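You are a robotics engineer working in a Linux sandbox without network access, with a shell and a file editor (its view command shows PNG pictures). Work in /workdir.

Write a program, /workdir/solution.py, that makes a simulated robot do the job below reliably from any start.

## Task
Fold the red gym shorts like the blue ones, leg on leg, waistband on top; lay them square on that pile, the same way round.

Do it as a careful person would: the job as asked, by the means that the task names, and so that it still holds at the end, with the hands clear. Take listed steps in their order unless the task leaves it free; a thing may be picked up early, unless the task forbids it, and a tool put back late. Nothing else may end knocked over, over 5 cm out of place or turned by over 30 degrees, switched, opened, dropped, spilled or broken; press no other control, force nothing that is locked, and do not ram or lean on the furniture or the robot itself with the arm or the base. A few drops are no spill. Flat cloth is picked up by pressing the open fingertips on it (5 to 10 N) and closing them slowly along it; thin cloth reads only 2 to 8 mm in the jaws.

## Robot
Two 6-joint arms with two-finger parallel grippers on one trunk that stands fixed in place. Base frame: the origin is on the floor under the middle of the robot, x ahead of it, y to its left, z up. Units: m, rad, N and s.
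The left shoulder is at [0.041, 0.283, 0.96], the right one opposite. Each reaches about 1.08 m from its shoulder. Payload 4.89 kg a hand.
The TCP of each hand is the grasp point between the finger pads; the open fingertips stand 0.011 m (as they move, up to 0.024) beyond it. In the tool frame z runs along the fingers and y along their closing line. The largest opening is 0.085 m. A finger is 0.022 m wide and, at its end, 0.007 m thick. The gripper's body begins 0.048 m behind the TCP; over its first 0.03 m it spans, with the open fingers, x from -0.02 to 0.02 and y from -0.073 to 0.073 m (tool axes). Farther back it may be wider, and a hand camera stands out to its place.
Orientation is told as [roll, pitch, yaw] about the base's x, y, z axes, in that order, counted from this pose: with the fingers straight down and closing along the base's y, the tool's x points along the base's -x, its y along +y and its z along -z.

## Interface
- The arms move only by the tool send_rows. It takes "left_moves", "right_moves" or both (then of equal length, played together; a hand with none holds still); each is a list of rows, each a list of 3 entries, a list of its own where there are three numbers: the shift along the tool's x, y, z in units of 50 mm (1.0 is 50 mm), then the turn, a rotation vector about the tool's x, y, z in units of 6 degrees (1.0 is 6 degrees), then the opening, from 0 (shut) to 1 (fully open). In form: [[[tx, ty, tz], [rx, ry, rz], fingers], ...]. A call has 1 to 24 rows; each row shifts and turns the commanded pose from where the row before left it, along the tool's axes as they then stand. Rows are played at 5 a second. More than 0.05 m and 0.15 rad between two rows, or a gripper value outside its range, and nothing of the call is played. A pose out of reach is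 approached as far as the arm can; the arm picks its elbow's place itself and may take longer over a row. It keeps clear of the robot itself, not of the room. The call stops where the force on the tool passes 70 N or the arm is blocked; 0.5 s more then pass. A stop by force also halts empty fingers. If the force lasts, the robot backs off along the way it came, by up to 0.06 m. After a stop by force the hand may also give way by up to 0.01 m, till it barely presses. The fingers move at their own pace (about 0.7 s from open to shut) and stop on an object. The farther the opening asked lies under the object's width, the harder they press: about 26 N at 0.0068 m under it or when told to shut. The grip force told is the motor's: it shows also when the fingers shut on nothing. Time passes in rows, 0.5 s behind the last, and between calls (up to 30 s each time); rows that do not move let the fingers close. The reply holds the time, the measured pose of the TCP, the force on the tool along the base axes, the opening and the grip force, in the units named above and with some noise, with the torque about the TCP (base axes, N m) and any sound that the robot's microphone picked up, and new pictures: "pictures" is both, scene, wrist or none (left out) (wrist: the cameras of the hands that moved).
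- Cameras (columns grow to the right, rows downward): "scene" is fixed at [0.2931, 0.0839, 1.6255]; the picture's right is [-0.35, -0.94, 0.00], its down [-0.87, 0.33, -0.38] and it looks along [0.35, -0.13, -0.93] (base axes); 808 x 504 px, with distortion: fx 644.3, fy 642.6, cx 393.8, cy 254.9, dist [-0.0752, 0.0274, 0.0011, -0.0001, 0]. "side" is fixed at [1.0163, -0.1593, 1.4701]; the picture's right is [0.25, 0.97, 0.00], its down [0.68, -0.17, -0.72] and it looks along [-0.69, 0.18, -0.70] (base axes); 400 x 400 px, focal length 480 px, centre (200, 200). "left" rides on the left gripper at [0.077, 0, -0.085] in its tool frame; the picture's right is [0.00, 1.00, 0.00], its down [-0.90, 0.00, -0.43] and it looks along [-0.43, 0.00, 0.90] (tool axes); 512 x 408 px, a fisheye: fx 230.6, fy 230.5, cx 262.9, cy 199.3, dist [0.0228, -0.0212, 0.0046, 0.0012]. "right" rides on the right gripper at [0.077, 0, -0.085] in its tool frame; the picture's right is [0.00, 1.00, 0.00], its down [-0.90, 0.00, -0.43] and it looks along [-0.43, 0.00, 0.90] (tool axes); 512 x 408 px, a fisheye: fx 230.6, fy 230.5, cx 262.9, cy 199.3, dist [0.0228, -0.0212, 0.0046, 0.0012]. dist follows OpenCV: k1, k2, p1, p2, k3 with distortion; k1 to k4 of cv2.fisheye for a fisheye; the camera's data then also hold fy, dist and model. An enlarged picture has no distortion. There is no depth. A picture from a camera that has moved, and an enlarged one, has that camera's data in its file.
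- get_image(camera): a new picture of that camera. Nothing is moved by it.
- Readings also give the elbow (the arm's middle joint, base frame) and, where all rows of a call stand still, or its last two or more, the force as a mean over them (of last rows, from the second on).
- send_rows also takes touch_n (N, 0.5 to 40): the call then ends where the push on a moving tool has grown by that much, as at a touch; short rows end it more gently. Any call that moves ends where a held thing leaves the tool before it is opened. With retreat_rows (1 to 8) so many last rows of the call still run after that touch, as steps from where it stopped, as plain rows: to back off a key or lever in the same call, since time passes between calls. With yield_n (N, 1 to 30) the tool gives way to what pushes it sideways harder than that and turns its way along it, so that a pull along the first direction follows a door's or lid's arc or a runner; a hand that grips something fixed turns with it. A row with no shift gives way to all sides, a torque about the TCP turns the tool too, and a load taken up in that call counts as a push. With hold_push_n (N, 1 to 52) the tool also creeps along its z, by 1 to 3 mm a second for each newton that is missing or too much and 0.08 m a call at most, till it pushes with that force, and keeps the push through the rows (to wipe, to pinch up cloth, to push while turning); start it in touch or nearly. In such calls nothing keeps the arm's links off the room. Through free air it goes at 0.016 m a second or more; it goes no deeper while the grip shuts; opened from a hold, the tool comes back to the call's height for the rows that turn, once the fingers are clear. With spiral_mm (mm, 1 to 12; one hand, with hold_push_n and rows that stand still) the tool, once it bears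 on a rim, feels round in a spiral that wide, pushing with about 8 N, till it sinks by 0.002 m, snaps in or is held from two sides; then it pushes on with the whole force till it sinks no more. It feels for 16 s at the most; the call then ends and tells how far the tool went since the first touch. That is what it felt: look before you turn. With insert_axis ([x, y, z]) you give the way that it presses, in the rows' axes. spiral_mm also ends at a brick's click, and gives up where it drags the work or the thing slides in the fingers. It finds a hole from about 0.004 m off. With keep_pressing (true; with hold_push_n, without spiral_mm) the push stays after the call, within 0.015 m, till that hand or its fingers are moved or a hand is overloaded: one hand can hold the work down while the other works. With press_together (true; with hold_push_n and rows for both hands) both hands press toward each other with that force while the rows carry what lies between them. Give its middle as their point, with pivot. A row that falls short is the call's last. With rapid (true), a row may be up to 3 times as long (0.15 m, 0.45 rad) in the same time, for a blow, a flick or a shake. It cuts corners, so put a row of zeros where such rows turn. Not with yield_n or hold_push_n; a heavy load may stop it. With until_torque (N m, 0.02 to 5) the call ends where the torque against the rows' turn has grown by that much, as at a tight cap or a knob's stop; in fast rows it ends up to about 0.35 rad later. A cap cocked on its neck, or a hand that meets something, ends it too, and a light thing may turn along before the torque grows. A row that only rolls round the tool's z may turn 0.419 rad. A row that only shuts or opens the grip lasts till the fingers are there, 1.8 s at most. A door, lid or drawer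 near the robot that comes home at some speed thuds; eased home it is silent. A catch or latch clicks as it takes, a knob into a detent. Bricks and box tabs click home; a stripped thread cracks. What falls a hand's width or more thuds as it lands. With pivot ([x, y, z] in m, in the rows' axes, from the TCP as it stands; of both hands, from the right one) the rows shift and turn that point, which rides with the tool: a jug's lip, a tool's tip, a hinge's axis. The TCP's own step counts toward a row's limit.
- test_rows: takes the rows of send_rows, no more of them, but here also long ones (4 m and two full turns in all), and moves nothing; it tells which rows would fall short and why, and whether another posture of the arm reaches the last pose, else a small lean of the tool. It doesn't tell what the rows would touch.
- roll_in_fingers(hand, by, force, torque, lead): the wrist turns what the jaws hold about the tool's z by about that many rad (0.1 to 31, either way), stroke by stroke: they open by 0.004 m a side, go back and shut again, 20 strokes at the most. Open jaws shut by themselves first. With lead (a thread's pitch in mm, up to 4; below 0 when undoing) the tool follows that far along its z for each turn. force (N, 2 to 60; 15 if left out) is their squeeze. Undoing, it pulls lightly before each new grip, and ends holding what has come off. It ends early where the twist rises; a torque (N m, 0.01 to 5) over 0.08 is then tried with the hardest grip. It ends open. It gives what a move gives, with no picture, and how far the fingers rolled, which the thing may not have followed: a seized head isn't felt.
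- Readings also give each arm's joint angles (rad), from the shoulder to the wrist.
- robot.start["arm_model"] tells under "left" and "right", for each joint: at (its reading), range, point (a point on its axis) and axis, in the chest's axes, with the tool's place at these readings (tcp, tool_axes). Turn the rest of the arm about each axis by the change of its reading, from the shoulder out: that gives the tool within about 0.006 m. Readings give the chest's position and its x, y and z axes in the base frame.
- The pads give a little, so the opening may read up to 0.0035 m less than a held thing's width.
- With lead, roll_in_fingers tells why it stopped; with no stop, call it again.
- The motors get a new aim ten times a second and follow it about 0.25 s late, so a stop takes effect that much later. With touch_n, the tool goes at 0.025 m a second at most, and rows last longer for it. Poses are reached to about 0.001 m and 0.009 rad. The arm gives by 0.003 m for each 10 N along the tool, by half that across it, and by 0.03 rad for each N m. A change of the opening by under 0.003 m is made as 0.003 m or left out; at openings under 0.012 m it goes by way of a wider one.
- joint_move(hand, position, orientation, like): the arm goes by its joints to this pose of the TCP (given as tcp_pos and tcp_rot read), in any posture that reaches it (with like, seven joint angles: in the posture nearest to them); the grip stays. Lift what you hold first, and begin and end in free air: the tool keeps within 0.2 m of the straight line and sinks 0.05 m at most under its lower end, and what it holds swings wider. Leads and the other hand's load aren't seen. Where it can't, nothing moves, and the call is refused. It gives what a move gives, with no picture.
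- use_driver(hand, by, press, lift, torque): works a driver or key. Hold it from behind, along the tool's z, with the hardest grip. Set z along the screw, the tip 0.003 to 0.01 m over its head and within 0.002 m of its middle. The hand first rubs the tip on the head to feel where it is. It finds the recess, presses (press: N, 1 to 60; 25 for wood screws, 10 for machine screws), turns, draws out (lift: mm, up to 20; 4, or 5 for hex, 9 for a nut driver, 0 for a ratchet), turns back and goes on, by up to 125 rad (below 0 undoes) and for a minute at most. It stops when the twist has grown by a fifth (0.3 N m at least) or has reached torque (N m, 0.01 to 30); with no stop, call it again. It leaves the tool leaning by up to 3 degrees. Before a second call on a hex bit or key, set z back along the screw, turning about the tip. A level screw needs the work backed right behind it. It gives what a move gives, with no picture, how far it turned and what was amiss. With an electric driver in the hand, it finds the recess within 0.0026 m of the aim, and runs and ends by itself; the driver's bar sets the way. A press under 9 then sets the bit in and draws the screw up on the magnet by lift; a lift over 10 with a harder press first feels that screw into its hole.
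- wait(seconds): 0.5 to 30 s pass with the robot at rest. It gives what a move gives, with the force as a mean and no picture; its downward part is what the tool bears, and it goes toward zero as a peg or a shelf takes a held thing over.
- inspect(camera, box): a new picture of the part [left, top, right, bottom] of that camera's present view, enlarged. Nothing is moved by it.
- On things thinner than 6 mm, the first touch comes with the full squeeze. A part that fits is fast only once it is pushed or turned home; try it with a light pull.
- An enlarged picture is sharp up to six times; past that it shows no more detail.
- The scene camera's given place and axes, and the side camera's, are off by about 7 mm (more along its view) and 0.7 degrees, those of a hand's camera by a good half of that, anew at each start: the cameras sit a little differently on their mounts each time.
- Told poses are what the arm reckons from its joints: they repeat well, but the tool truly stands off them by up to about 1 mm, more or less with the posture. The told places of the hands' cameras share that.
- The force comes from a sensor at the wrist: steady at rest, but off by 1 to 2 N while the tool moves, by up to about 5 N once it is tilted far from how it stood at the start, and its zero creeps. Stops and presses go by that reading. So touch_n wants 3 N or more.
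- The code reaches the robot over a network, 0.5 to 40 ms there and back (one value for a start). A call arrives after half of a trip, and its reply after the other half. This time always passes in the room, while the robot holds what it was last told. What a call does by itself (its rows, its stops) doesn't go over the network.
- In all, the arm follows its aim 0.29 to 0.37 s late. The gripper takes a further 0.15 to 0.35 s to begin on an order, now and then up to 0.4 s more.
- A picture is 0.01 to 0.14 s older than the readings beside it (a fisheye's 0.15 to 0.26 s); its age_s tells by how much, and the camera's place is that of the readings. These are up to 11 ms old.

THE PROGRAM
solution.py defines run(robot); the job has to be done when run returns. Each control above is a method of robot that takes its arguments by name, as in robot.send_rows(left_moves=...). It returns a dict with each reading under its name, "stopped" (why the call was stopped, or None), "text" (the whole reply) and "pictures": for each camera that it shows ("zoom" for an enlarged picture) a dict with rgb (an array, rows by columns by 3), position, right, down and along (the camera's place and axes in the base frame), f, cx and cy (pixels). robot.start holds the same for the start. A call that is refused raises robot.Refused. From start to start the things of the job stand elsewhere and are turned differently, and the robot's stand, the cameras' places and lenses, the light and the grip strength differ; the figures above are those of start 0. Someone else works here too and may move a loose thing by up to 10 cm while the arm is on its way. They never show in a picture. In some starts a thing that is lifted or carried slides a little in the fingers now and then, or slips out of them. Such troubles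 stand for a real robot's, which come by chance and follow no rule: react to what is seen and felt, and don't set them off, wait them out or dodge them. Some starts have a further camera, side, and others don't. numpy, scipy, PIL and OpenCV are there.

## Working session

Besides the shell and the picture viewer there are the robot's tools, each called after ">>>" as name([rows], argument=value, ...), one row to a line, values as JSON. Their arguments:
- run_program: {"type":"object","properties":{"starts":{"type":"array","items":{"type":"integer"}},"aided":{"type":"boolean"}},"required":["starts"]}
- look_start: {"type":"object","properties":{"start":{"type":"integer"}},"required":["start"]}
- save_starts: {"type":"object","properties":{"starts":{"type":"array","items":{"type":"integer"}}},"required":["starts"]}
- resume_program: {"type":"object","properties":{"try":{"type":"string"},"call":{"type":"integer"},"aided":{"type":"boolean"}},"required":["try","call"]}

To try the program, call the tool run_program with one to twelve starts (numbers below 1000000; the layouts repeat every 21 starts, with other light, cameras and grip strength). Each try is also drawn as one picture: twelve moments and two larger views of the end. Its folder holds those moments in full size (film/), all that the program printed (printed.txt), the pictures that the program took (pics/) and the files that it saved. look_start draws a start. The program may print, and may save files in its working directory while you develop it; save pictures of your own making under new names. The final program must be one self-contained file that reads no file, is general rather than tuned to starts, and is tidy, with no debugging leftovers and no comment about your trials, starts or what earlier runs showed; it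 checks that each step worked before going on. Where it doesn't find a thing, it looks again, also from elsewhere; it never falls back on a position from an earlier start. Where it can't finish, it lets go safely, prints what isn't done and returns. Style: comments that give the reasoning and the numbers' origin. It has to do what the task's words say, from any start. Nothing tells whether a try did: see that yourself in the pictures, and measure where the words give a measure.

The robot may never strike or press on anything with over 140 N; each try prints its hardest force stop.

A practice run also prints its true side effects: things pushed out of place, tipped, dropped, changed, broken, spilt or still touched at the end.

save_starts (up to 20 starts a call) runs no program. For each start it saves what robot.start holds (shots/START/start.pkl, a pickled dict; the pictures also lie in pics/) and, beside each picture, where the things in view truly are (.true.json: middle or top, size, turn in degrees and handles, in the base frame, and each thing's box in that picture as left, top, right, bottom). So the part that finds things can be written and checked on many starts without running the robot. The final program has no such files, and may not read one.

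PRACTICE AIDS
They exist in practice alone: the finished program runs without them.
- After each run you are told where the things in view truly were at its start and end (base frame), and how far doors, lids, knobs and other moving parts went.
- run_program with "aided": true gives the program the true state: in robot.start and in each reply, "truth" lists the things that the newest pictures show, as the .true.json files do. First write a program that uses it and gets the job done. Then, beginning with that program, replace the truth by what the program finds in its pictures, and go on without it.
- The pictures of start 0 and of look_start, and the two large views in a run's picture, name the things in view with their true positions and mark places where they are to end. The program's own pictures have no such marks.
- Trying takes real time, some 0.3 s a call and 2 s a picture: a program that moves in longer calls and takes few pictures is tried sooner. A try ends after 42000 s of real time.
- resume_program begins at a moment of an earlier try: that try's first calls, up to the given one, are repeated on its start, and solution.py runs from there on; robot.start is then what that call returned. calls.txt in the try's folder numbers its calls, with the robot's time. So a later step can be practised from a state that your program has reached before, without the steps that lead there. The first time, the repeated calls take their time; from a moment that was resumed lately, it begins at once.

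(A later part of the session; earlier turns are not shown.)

```bash
cd /workdir; ls; ls runs | tail -15; wc -l solution.py src/*; cat dev/ends.py; diff solution.py final_v1.py && echo same
```

```text
build.sh
buildr.sh
dev
final.sh
final_v1.py
pics
runs
shots
solution.py
src
src_v1
src_v2
src_v3
src_v4
start0
021_start56
021_start61
021_start62
022_start1008
022_start1009
022_start1010
022_start1011
022_start1012
022_start1013
022_start1014
022_start1015
022_start1016
022_start1017
022_start1018
022_start1019
  1502 solution.py
    12 src/0_head.py
   431 src/a_base.py
    69 src/b2_pattern.py
   383 src/b_bench.py
   610 src/c_open.py
    10 src/d_run.py
  3017 total
# ends.py run [starts]: the two large end views of each try, cropped round the red shorts
import cv2,glob,numpy as np,sys
run=int(sys.argv[1]);ims=[]
for d in [f'runs/{run:03d}_start{s}' for s in sys.argv[2:]] or sorted(glob.glob(f'runs/{run:03d}_start*')):
  F=cv2.imread(d+'/film.png');H,W=F.shape[:2]
  for im in (F[int(H*.6):,:W//2],F[int(H*.6):,W//2:]):
    b,g,r=np.moveaxis(im.astype(float),-1,0)
    m=cv2.morphologyEx(((r-2*g+b>0.3*r+5)&(r>1.4*b)).astype(np.uint8),cv2.MORPH_OPEN,np.ones((5,5)))
    n,l,st,c=cv2.connectedComponentsWithStats(cv2.morphologyEx(m,cv2.MORPH_CLOSE,np.ones((19,19))))
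    if n<2 or st[1:,4].max()<600: continue
    k=1+np.argmax(st[1:,4]);w=int(max(st[k,2],st[k,3])*1.5)
    p=cv2.getRectSubPix(im.copy(),(w,int(w*.75)),tuple(c[k]));p=cv2.resize(p,(360,270),interpolation=cv2.INTER_CUBIC);cv2.putText(p,d.split('start')[1],(4,16),0,0.6,(0,255,0),2);ims.append(p)
ims+=[ims[0]*0]*(-len(ims)%4)
cv2.imwrite('/tmp/a.png',np.vstack([np.hstack(ims[i:i+4]) for i in range(0,len(ims),4)]))
same
```

```bash
cd /workdir; python3 dev/ends.py 22; ls runs/022_start1009 runs/022_start1009/film; ls runs/022_start1009/pics | tail; cat runs/022_start1009/printed.txt
```

```text
runs/022_start1009:
calls.txt
film
film.png
pics
printed.txt
solution.py

runs/022_start1009/film:
00_0s.png
01_42s.png
02_108s.png
03_157s.png
04_255s.png
05_370s.png
06_573s.png
07_788s.png
08_974s.png
09_1138s.png
10_1408s.png
11_1606s.png
633_right.json
633_right.png
639_right.json
639_right.png
641_left.json
641_left.png
651_left.json
651_left.png
658_left.json
658_left.png
Going back a step: the legs do not lie on each other.
Going back a step: the cloth slipped out of the fingers.
Going back a step: the cloth slipped out of the fingers.
Going back a step: the shorts do not lie square on the pile.
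Going back a step: the legs do not lie on each other.
Going back a step: the legs do not lie on each other.
The shorts lie folded on the pile, each edge within 13 mm of the pile's.
```

View /tmp/a.png

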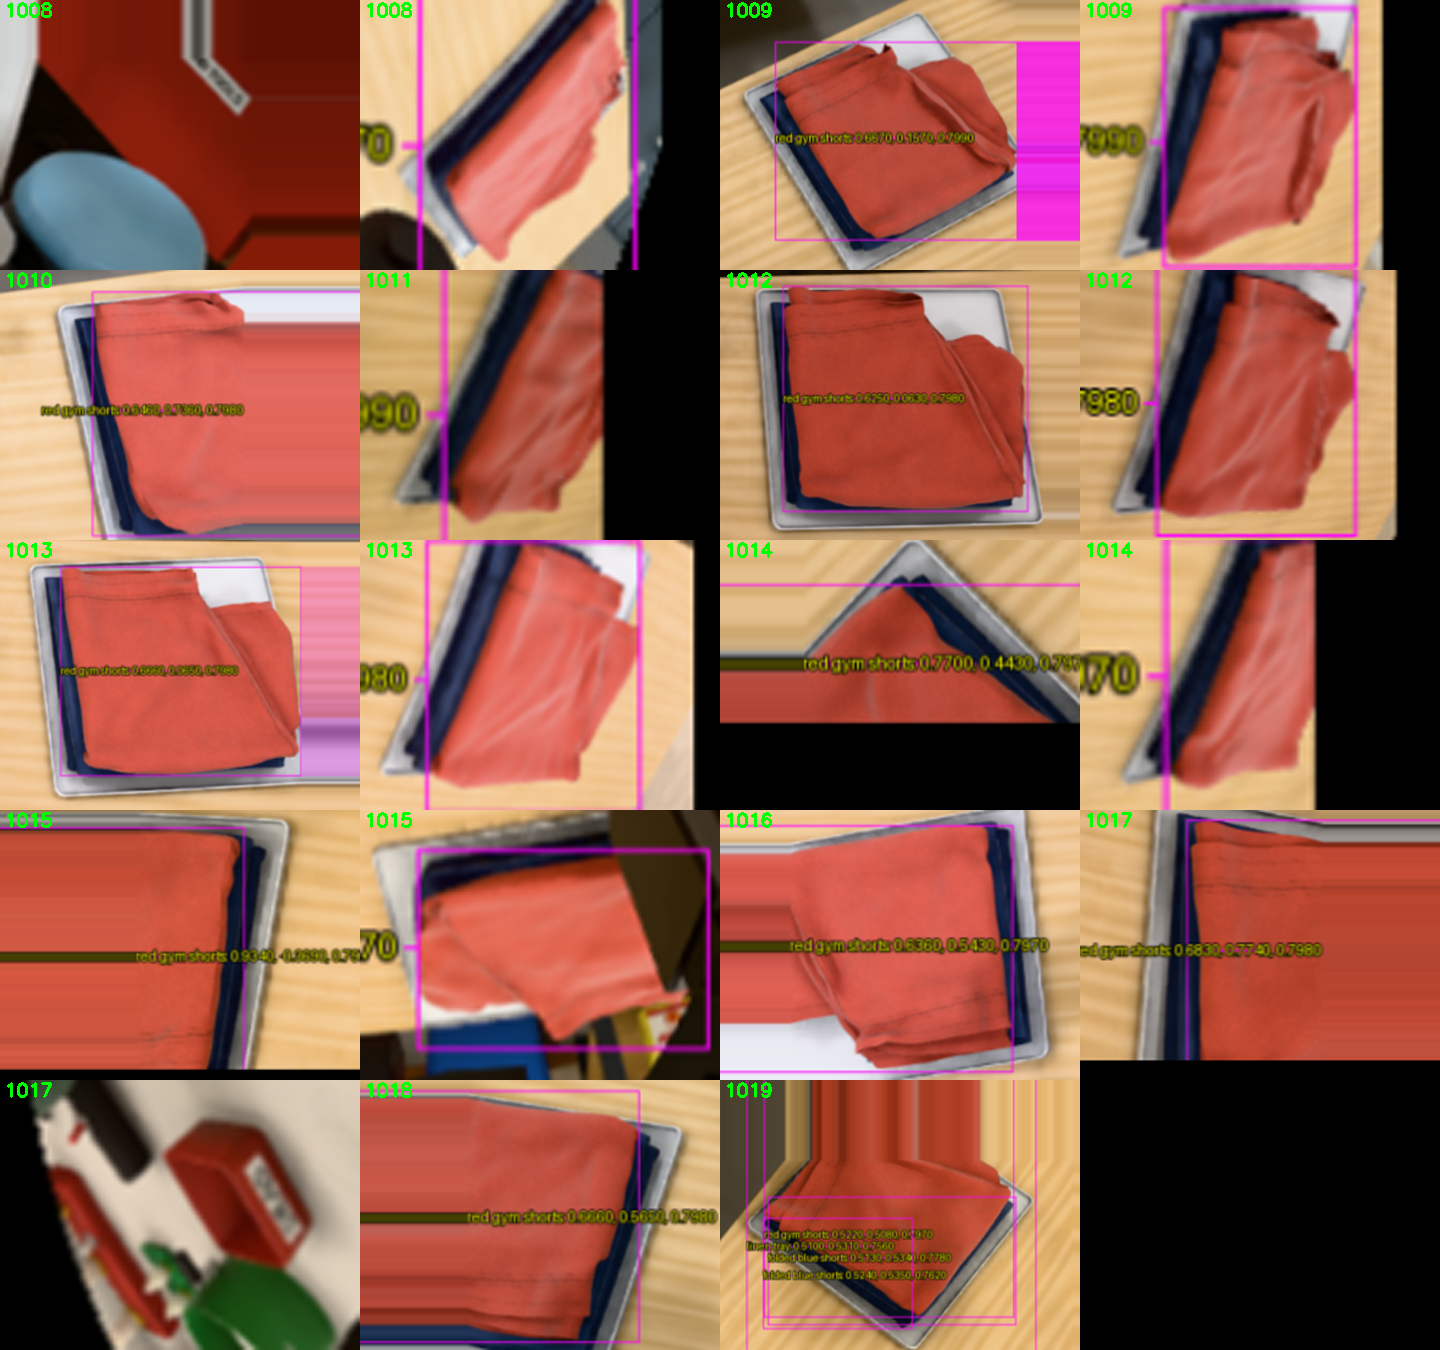

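```bash
cd /workdir; sed -n 1,520p solution.py
```

```text
"""Folds the red gym shorts like the blue ones and lays them square on that pile.

1. The hands' cameras find the table, the pile and the crumpled shorts; a touch gives the table's height.
2. The shorts are opened out by their own weight: hung by far corners, then by the hems, then by the waist.
3. One side seam is carried over onto the other: leg on leg.
4. Lifted by the ends of the cross fold, they double up in the air and are laid on the pile, waistband on top.

The cloth is looked at after every step, and a step that did not work is done again. Where the tray
cramps the work, or one hand cannot reach it, it is slid along the table and afterwards slid back.
Lengths are in m, angles in rad and forces in N.
"""

from collections import Counter
from functools import cached_property

import cv2
import numpy as np
from scipy import ndimage
from scipy.optimize import least_squares, minimize
from scipy.spatial import cKDTree
from scipy.spatial.transform import Rotation

HANDS = ("left", "right")
OTHER = {"left": "right", "right": "left"}
SIDE = {"left": 1.0, "right": -1.0}
FINGERS_DOWN = np.diag([-1.0, 1.0, -1.0])  # the tool's axes at roll = pitch = yaw = 0
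FULL_OPENING = 0.085
TIP = 0.024  # the shut fingertips stand this far beyond the TCP
AIR = 0.045  # kept between the two arms


class Failed(Exception):
    """The job cannot be finished; the text says what is left undone."""


class Setback(Exception):
    """A step did not work: look again and go on from what is seen."""


# ---------------------------------------------------------------- plane geometry

def unit(v):
    v = np.asarray(v, float)
    return v / np.maximum(np.linalg.norm(v, axis=-1, keepdims=True), 1e-9)


def norm(v):
    return np.linalg.norm(v, axis=-1)


def along(angle):
    return np.stack([np.cos(angle), np.sin(angle)], -1)


def angle_of(v):
    return np.arctan2(v[..., 1], v[..., 0])


def left_of(v):
    return np.stack([-v[..., 1], v[..., 0]], -1)


def wrap(angle, period=2 * np.pi):
    return (angle + period / 2) % period - period / 2


def placed(points, place):
    """Points of a shape (n, 2) put at one or many places (..., 3: x, y, turn)."""
    points, place = np.asarray(points, float), np.asarray(place, float)
    if points.ndim > 1:
        place = place[..., None, :]
    ex = along(place[..., 2])
    return place[..., :2] + points[..., :1] * ex + points[..., 1:] * left_of(ex)


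def unplaced(points, place):
    ex = along(place[2])
    return (np.asarray(points) - place[:2]) @ np.stack([ex, left_of(ex)], -1)


def lack(have, want):
    """A cost that grows with the square of what is missing."""
    return np.maximum(want - have, 0) ** 2


def resampled(polygon, step):
    """Evenly spaced points round a closed polygon."""
    ring = np.vstack([polygon, polygon[:1]])
    run = np.r_[0, np.cumsum(norm(np.diff(ring, axis=0)))]
    at = np.linspace(0, run[-1], max(int(run[-1] / step), 3), endpoint=False)
    return np.stack([np.interp(at, run, ring[:, k]) for k in (0, 1)], -1)


# ---------------------------------------------------------------- pictures

def project(camera, points):
    """Pixels of base-frame points in a hand's fisheye, and whether each is in clear view."""
    ray = points - camera["position"]
    x, y, z = (ray @ camera[axis] for axis in ("right", "down", "along"))
    radius = np.hypot(x, y) + 1e-12
    angle = np.arctan2(radius, z)
    k, a2 = camera["dist"], angle ** 2
    scale = angle * (1 + a2 * (k[0] + a2 * (k[1] + a2 * (k[2] + a2 * k[3])))) / radius
    u, v = x * scale * camera["f"] + camera["cx"], y * scale * camera["fy"] + camera["cy"]
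    rows, columns = camera["rgb"].shape[:2]
    # The lens is black past 1.08 rad. The open fingertips enter the picture at y/z = 0.18 and
    # x/z = +-0.33; between them the view is free down to the palm, at y/z = 0.7.
    clear = (angle < 1.08) & (u > 1) & (u < columns - 2) & (v > 1) & (v < rows - 2)
    clear &= (y < 0.13 * z) | ((np.abs(x) < 0.26 * z) & (y < 0.55 * z))
    return u, v, clear


class Grid:
    """Square cells on a level plane; cell [i, j] lies at corner + (i, j) * cell."""

    def __init__(self, middle, half_size, cell):
        half_size = np.broadcast_to(half_size, 2)
        self.corner, self.cell = np.asarray(middle) - half_size, cell
        self.shape = tuple(np.round(2 * half_size / cell).astype(int))

    def points(self):
        return self.corner + np.moveaxis(np.indices(self.shape), 0, -1) * self.cell

    def sample(self, values, points):
        index = np.moveaxis((np.asarray(points) - self.corner) / self.cell, -1, 0)
        found = ndimage.map_coordinates(values, index.reshape(2, -1), float, order=1, mode="nearest")
        return found.reshape(index.shape[1:])

    def filled(self, polygon):
        mask = np.zeros(self.shape, np.uint8)
        corners = np.round((polygon - self.corner)[:, ::-1] / self.cell * 16).astype(np.int32)
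        return cv2.fillPoly(mask, [corners], 1, shift=4) > 0

    def depth(self, mask):
        """Distance from the mask's edge, positive inside."""
        inside, outside = (cv2.distanceTransform(m.astype(np.uint8), cv2.DIST_L2, 5) for m in (mask, ~mask))
        return np.where(mask, inside - 0.5, 0.5 - outside) * self.cell


class TopView:
    """A picture redrawn as seen from straight above, true to scale at one height."""

    def __init__(self, camera, grid, height):
        self.grid, self.eye, self.height = grid, camera["position"], height
        u, v, self.clear = project(camera, np.dstack([grid.points(), np.full(grid.shape, height)]))
        smooth = cv2.GaussianBlur(camera["rgb"].astype(np.float32), (0, 0), 0.7)
        self.rgb = cv2.remap(smooth, u.astype(np.float32), v.astype(np.float32), cv2.INTER_LINEAR)

    def red(self):
        # (R - 2G + B) / R is about 0.5 on red cloth and 0 or less on wood and grey, in any light.
        r, g, b = np.moveaxis(self.rgb, -1, 0)
        return self.clear & (r - 2 * g + b > 0.2 * r + 3) & (r > 1.25 * b)

    def blue(self):
        # Navy has green nearer to red than to blue, unlike the arms' pale blue caps or teal paint.
        r, g, b = np.moveaxis(self.rgb, -1, 0)
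        return self.clear & (b - r > 0.17 * b + 3) & (b - g > 0.9 * (g - r)) & (b - g > 0.12 * b)

    def yellowness(self):
        r, g, b = np.moveaxis(self.rgb, -1, 0)
        return (np.minimum(r, g) - b) / (g + 10)

    def overhang(self, point, outward):
        """How far beyond this point the red cloth ends, or None if that edge is not in view."""
        steps = np.arange(-0.06, 0.07, 0.001)
        strip = point + steps[:, None, None] * outward + np.linspace(-0.015, 0.015, 5)[:, None] * left_of(outward)
        seen = self.grid.sample(self.clear, strip).min(1) > 0.99
        red = self.grid.sample(self.red(), strip[seen]).mean(1)
        if len(red) < 20 or red[0] < 0.9 or red[-1] > 0.1:
            return None
        return steps[seen][0] + 0.001 * red.sum()


class Patch:
    """The largest connected piece of a mask in a top view."""

    def __init__(self, view, mask):
        self.view, self.grid = view, view.grid
        labels, count = ndimage.label(ndimage.binary_opening(mask))
        self.area = 0.0
        if count == 0:
            return
        self.mask = ndimage.binary_fill_holes(labels == 1 + np.argmax(np.bincount(labels.ravel())[1:]))
        self.points = self.grid.points()[self.mask]
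        self.area = len(self.points) * self.grid.cell ** 2
        self.middle = self.points.mean(0)
        self.depth = self.grid.depth(self.mask)
        rim = cv2.findContours(self.mask.astype(np.uint8), cv2.RETR_EXTERNAL, cv2.CHAIN_APPROX_NONE)[0][0]
        rim = ndimage.gaussian_filter1d(rim[:, 0, ::-1] * self.grid.cell, 1.0, axis=0, mode="wrap")
        self.outline = resampled(self.grid.corner + rim, 0.004)
        hidden = ~ndimage.binary_erosion(view.clear, iterations=2)
        self.whole = not (hidden & self.mask).any()

    def inside(self, points):
        return self.grid.sample(self.depth, points)

    def inward(self, point, radius=0.04):
        """The way from a point of the outline into the patch."""
        return unit(self.points[norm(self.points - point) < radius].mean(0) - point)

    def corners(self, arm=0.035, widest=2.3):
        """Jutting corners as (point, angle between the outline's two sides), sharpest first."""
        k = int(arm / 0.004)
        before, after = (np.roll(self.outline, s, 0) - self.outline for s in (k, -k))
        angle = (angle_of(before) - angle_of(after)) % (2 * np.pi)
        sharpest = (angle == ndimage.minimum_filter1d(angle, k + 1, mode="wrap")) & (angle < widest)
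        return sorted(zip(self.outline[sharpest], angle[sharpest]), key=lambda corner: corner[1])


# ---------------------------------------------------------------- arms

def pose_at(xy, z, yaw, lean=(0.0, 0.0)):
    """A pose is x, y, z of the shut fingertips, a yaw and a lean (the level way that the fingers
    slant, as long as the slant's angle)."""
    return np.array([xy[0], xy[1], z, yaw, lean[0], lean[1]], float)


def raised(pose, by):
    return pose + [0, 0, by, 0, 0, 0]


def shorter(opening):
    """How much shorter open fingers are than shut ones: they swing on links of 0.057 m."""
    return 0.057 - np.sqrt(0.057 ** 2 - (opening / 2 - 0.006) ** 2)


def skew_of(pair):
    """How far the line between the hands' points is turned from side by side."""
    return wrap(angle_of(pair["left"] - pair["right"]) - np.pi / 2)


def finger_axis(lean):
    angle = norm(lean)[..., None]
    return np.concatenate([np.sinc(angle / np.pi) * lean, -np.cos(angle)], -1)


def tool_axes(pose):
    slant = np.stack([pose[..., 5], -pose[..., 4], 0 * pose[..., 4]], -1)
    spin = pose[..., 3:4] * [0, 0, 1.0]
    return (Rotation.from_rotvec(slant) * Rotation.from_rotvec(spin)).as_matrix() @ FINGERS_DOWN


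class Arm:
    """Reach and shape of one arm, elbow up, from the link sizes in the robot's own model."""

    # From the fingertips, in the tool's axes: flange, palm, fingers, both knuckles and the camera.
    HAND = np.array([(0, 0, -0.19), (0, 0, -0.12), (0, 0, -0.02), (0, 0.04, -0.085), (0, -0.04, -0.085),
                     (0.077, 0, -0.115)])
    RADII = np.array([0.085] * 4 + [0.05] * 8 + [0.045, 0.045, 0.025, 0.03, 0.03, 0.03])

    def __init__(self, hand, start):
        model = start["arm_model"][hand]
        point, across = np.array(model["point"]), np.array(model["axis"][1])
        flat = point - np.outer(point @ across, across)
        self.foot = point[0] + start["chest position"]
        self.upper, self.fore = norm(flat[3] - flat[1]), norm(flat[4] - flat[3])
        self.offset = (point[0] - point[5]) @ across
        self.knuckle, to_tcp = np.abs(np.array(model["axis"][5:]) @ (model["tcp"] - point[5]))
        self.hand = to_tcp + TIP
        self.span = self.upper + self.fore - 0.008  # short of a straight elbow, where the joints race
        self.folded = 0.18  # any nearer, and the wrist meets the shoulder's housing

    def heading(self, xy):
        return angle_of(np.asarray(xy)[..., :2] - self.foot[:2])

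    def swivel(self, xy):
        """The way the arm's plane runs with the wrist over xy; the wrist's roll is counted from it."""
        distance = np.maximum(norm(np.asarray(xy)[..., :2] - self.foot[:2]), abs(self.offset))
        return self.heading(xy) + np.arcsin(self.offset / distance)

    def _wrist(self, pose):
        fingers = finger_axis(pose[..., 4:])
        centre = pose[..., :3] - self.hand * fingers
        turn = self.swivel(centre)
        across = np.stack([-np.sin(turn), np.cos(turn), 0 * turn], -1)
        inner = centre - self.knuckle * unit(np.cross(fingers, across))
        return inner + self.offset * across, inner, centre

    def _stretch(self, pose):
        return norm(self._wrist(pose)[0] - self.foot)

    def slack(self, pose):
        """Reach to spare in a pose, outward or inward."""
        stretch = self._stretch(pose)
        return np.minimum(self.span - stretch, stretch - self.folded)

    def spare(self, xy, z, slant):
        """Level reach to spare at many points, with the fingers slanting outward by that angle."""
        rise = z + self.hand * np.cos(slant) - self.knuckle * np.sin(slant) - self.foot[2]
        out = np.sqrt(self.span ** 2 - rise ** 2) + self.hand * np.sin(slant) + self.knuckle * np.cos(slant)
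        return np.hypot(out, self.offset) - norm(xy - self.foot[:2])

    def reaching(self, poses):
        """The poses with the fingers slanted just as far as it takes to reach them, and with the
        wrist's roll kept within its range of 3.05 rad."""
        poses = np.array(poses, float)
        out = along(self.heading(poses))
        for _ in range(40):
            stretch = self._stretch(poses)
            short = (norm(poses[:, 4:]) < 1.1) * (stretch - np.clip(stretch, self.folded, self.span))
            if np.abs(short).max() < 0.0005:
                break
            poses[:, 4:] += np.clip(short / self.hand, -0.1, 0.1)[:, None] * out
        swivel = self.swivel(poses)
        poses[:, 3] = np.clip(poses[:, 3], swivel - 2.85, swivel + 2.85)
        return poses

    def balls(self, pose):
        """Centres of balls (of RADII) that cover the upper arm, the forearm, the wrist, the hand and its camera."""
        wrist, inner, centre = self._wrist(pose)
        span = np.minimum(norm(wrist - self.foot), self.upper + self.fore - 1e-4)[..., None]
        line = unit(wrist - self.foot)
        ahead = (self.upper ** 2 - self.fore ** 2 + span ** 2) / (2 * span)
        up = unit([0, 0, 1.0] - line * line[..., 2:])
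        elbow = self.foot + ahead * line + np.sqrt(np.maximum(self.upper ** 2 - ahead ** 2, 0)) * up
        hand = pose[..., None, :3] + self.HAND @ np.swapaxes(tool_axes(pose), -1, -2)
        aside = (inner - wrist)[..., None, :]  # the upper arm is set off from the arm's plane as far as the wrist is
        upper = np.linspace(self.foot, elbow, 5, axis=-2)[..., 1:, :] + aside
        return np.concatenate([upper, np.linspace(elbow, wrist, 6, axis=-2), np.stack([inner, centre], -2), hand], -2)


class Body:
    """Moves the two hands through poses in the base frame and keeps the latest readings."""

    def __init__(self, robot):
        self.robot, self.reading = robot, robot.start
        self.arm = {hand: Arm(hand, robot.start) for hand in HANDS}
        self.opening = {hand: FULL_OPENING for hand in HANDS}

    def axes(self, hand):
        return Rotation.from_euler("xyz", self.reading[hand + "_tcp_rot"]).as_matrix() @ FINGERS_DOWN

    def pose(self, hand):
        axes = self.axes(hand)
        position = self.reading[hand + "_tcp_pos"] + TIP * axes[:, 2]
        pose = pose_at(position, position[2], 0.0, unit(axes[:2, 2]) * np.arccos(min(-axes[2, 2], 1.0)))
        spin = FINGERS_DOWN @ tool_axes(pose).T @ axes @ FINGERS_DOWN
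        pose[3] = self.wound(hand, position, angle_of(spin[:2, 0]))
        return pose

    def wound(self, hand, xy, yaw, period=2 * np.pi):
        """That yaw as the wrist reaches it; with a period of pi, the nearer of the jaws' two ways."""
        swivel = self.arm[hand].swivel(xy)
        return swivel + wrap(yaw - swivel, period)

    def width(self, hand):
        return self.reading[hand + "_grip_width"]

    def holds(self, hand):
        """One layer of the cloth reads 1.7 mm in the shut jaws, and empty jaws read 0."""
        return self.opening[hand] == 0 and self.width(hand) > 0.0007

    def gap(self, left, right):
        """The air between the two arms."""
        return self._gaps(self.arm["left"].balls(left), self.arm["right"].balls(right)).min((-1, -2))

    @staticmethod
    def _gaps(a, b):
        squares = (a ** 2).sum(-1)[..., :, None] + (b ** 2).sum(-1)[..., None, :] - 2 * a @ np.swapaxes(b, -1, -2)
        return np.sqrt(np.abs(squares)) - Arm.RADII - Arm.RADII[:, None]

    def parted(self, left, right):
        """Two series of poses with the hands slanted as little and as smoothly as gives them reach
        and air, and keeps their knuckles and cameras higher than their fingertips."""
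        arms = [self.arm[hand] for hand in HANDS]
        poses = np.array([arm.reaching(path) for arm, path in zip(arms, (left, right))])
        nudges = 1e-5 * np.eye(5, 4, -1).reshape(5, 2, 1, 2)

        def cost(flat):
            more = flat.reshape(2, -1, 2)
            tried = (poses + np.pad(more + nudges, [(0, 0)] * 3 + [(4, 0)])).swapaxes(0, 1).reshape(2, -1, 6)
            balls = [arm.balls(path) for arm, path in zip(arms, tried)]
            amiss = lack(self._gaps(*balls), AIR).sum((1, 2))
            for arm, path, ball in zip(arms, tried, balls):
                amiss += 5 * lack(arm.slack(path), 0) + lack(ball[:, -3:, 2] - path[:, 2:3], 0.02).sum(1)
            each = 2000 * amiss.reshape(5, -1) + ((more + nudges) ** 2).sum((1, 3))
            steps = np.diff(more, axis=1, prepend=more[:, :1], append=more[:, -1:])
            slope = ((each[1:] - each[0]) / 1e-5).reshape(2, 2, -1).swapaxes(1, 2) - 20 * np.diff(steps, axis=1)
            return each[0].sum() + 10 * (steps ** 2).sum(), slope.ravel()

        if self.gap(*poses).min() < AIR:
            more = minimize(cost, np.zeros(poses[..., 4:].size), jac=True, method="L-BFGS-B", options={"maxiter": 60}).x
            poses[..., 4:] += more.reshape(2, -1, 2)
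        return {hand: arm.reaching(path) for hand, arm, path in zip(HANDS, arms, poses)}

    def send(self, rows, **options):
        try:
            self.reading = self.robot.send_rows(**{hand + "_moves": r for hand, r in rows.items()}, **options)
        except self.robot.Refused as refusal:
            raise Setback(f"a move was refused ({refusal})") from refusal
        return self.reading["stopped"]

    def grip(self, hands, *openings, **options):
        """Set the fingers to these openings, a row for each."""
        rows = [[[0.0] * 3, [0.0] * 3, float(opening / FULL_OPENING)] for opening in openings]
        self.opening.update(dict.fromkeys(hands, openings[-1]))
        self.send(dict.fromkeys(hands, rows), **options)

    def trace(self, ways):
        """Close-set, reachable poses from where the hands are through their waypoints."""
        paths = {}
        for hand, way in ways.items():
            stops = np.vstack([self.pose(hand), way])
            legs = [np.linspace(a, b, max(40 // len(way), 10), endpoint=False) for a, b in zip(stops, stops[1:])]
            paths[hand] = self.arm[hand].reaching(np.vstack(legs + [stops[-1:]])[1:])
        if len(paths) == 2:
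            paths = self.parted(**paths)
        return {hand: np.vstack([self.pose(hand), path]) for hand, path in paths.items()}

    def move(self, ways, speed=0.22, pause=0, settle=0, **options):
        """Take the hands together through their waypoints at about that speed (m/s), easing in and
        out, with so many still rows before and after. Returns why the move was stopped, or None."""
        rapid = speed > 0.24  # plain rows: 0.05 m and 0.15 rad each, five a second
        paths = self.trace(ways)
        effort = 1e-6
        for path in paths.values():
            step = np.diff(path, axis=0)
            effort = np.maximum(effort, norm(step[:, :3]) / (speed / 5))
            effort = np.maximum(effort, (np.abs(step[:, 3]) + norm(step[:, 4:])) / (0.3 if rapid else 0.135))
        run = np.r_[0, np.cumsum(effort)]
        shares = np.r_[0.5, np.ones(max(int(np.ceil(run[-1] - 1.3)), 0)), 0.6, 0.2]
        at = np.cumsum(shares) / shares.sum() * run[-1]
        if rapid:
            options["rapid"] = True
        at = np.r_[np.zeros(1 + pause), at, np.full(settle, at[-1])]
        return self.play({hand: np.stack([np.interp(at, run, column) for column in path.T], -1)
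                          for hand, path in paths.items()}, **options)

    def play(self, paths, **options):
        """One row from each pose to the next. Returns why the move was stopped, or None."""
        rows = {}
        for hand, poses in paths.items():
            axes = tool_axes(poses)
            back = axes[:-1].transpose(0, 2, 1)
            shifts = (back @ np.diff(poses[:, :3] - TIP * axes[:, :, 2], axis=0)[..., None])[..., 0] / 0.05
            turns = Rotation.from_matrix(back @ axes[1:]).as_rotvec(degrees=True) / 6
            fingers = self.opening[hand] / FULL_OPENING
            rows[hand] = [[s.tolist(), t.tolist(), fingers] for s, t in zip(shifts.round(6), turns.round(6))]
        for first in range(0, len(shifts), 24):
            stopped = self.send({hand: r[first:first + 24] for hand, r in rows.items()}, **options)
            if stopped:
                return stopped
        return None


# ---------------------------------------------------------------- the shorts' cut

# Measured on the flat shorts. In their own frame the middle of the waist is the origin and the legs run along -x.
WAIST, HEM, LENGTH, RISE = 0.188, 0.298, 0.462, 0.283  # half widths; lengths to the hems and to the crotch
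BAND = 0.04  # the waistband's stitch line runs this far from the edge, a hem's only 0.025 m
FLAP, HIP = 0.265, 0.27  # on the blue shorts: from the waist to the cross fold, and the width there
HALF = np.array([(0, 0), (0, WAIST), (-BAND, 0.192), (-0.09, 0.22), (-0.16, 0.248), (-FLAP, HIP), (-LENGTH, HEM),
                 (-LENGTH, 0.056), (-0.305, 0.018), (-RISE, 0)])
OPEN = np.vstack([HALF, HALF[-2:0:-1] * [1, -1]])
FOLDED = np.array([(0, 0), (0, WAIST), (-BAND, 0.192), (LENGTH - 2 * FLAP, 0.208), (LENGTH - 2 * FLAP, HEM),
                   (-FLAP, HIP), (-FLAP, 0)])


class Fit:
    """A shape laid over a patch as well as it goes: its place and how far the outlines differ."""

    def __init__(self, patch, shape, guess=None):
        self.patch, self.shape = patch, shape
        self.grid = Grid((-0.25, 0), 0.6, 0.003)
        mask = self.grid.filled(shape)
        self.depth, rim, seen = self.grid.depth(mask), resampled(shape, 0.012), patch.outline[::3]

        def gaps(place):
            return np.r_[patch.inside(placed(rim, place)), self.grid.sample(self.depth, unplaced(seen, place))]

        guesses = [guess]
        if guess is None:
            middle = self.grid.points()[mask].mean(0)
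            guesses = [np.r_[patch.middle - placed(middle, (0, 0, turn)), turn] for turn in np.arange(24) * np.pi / 12]
            guesses = sorted(guesses, key=lambda place: np.abs(gaps(place)).mean())[:6]
        best = min((least_squares(gaps, place, loss="soft_l1", f_scale=0.004, x_scale=(1, 1, 4), max_nfev=25)
                    for place in guesses), key=lambda result: result.cost)
        self.place, self.mean, self.worst = best.x, np.abs(best.fun).mean(), np.abs(best.fun).max()
        self.cover = patch.area / (mask.sum() * self.grid.cell ** 2)

    def at(self, points):
        return placed(points, self.place)

    def way(self, direction):
        return placed(unit(direction), (0, 0, self.place[2]))

    def corner(self, point, outward):
        """The patch's own corner near that corner of the shape."""
        outline = self.patch.outline
        distance = norm(outline - self.at(point))
        near = outline[distance < distance.min() + 0.05]
        return near[np.argmax(near @ self.way(outward))]

    def edge(self, point, outward):
        """Where the patch's own edge crosses the line through that point of the shape."""
        line = self.at(point) + np.arange(-0.06, 0.06, 0.001)[:, None] * self.way(outward)
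        return line[np.argmin(np.abs(self.patch.inside(line)))]


def trailing_waist(patch, place):
    """The waist's corners in shorts that were laid down by two points (moving along the place's x),
    if these were the legs: then the crotch makes a notch in the edge between them. Else None."""
    own = unplaced(patch.outline, place)
    across = np.arange(own[:, 1].min(), own[:, 1].max(), 0.01)
    held = np.array([own[np.abs(own[:, 1] - y) < 0.01, 0].max() for y in across])
    notch = np.minimum(np.maximum.accumulate(held), np.maximum.accumulate(held[::-1])[::-1]) - held
    corners = [np.argmax(own @ (-1, 0.6 * side)) for side in (1, -1)]
    slope, width = np.abs(own[corners[0]] - own[corners[1]])
    # The notch is 0.03 to 0.08 m deep. The waist may hang in pleats, at less than half its width.
    if notch[np.abs(across) < 0.1].max(initial=0) > 0.022 and 0.13 < width < 2 * WAIST + 0.03 and slope < 0.45 * width:
        return patch.outline[corners]
    return None


# ---------------------------------------------------------------- table, eyes and fingers

PINCH_OPENING = 0.04  # gathers a pleat 20 mm high, about half the length of a finger pad
HOVER = 0.14  # fingertips this far over the table clear the crumpled shorts (0.11 m high)
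PILE_HEIGHT = 0.036  # the tray's floor and two folded shorts
ON_PILE = PILE_HEIGHT + 0.012  # where the outline of a third pair shows
```

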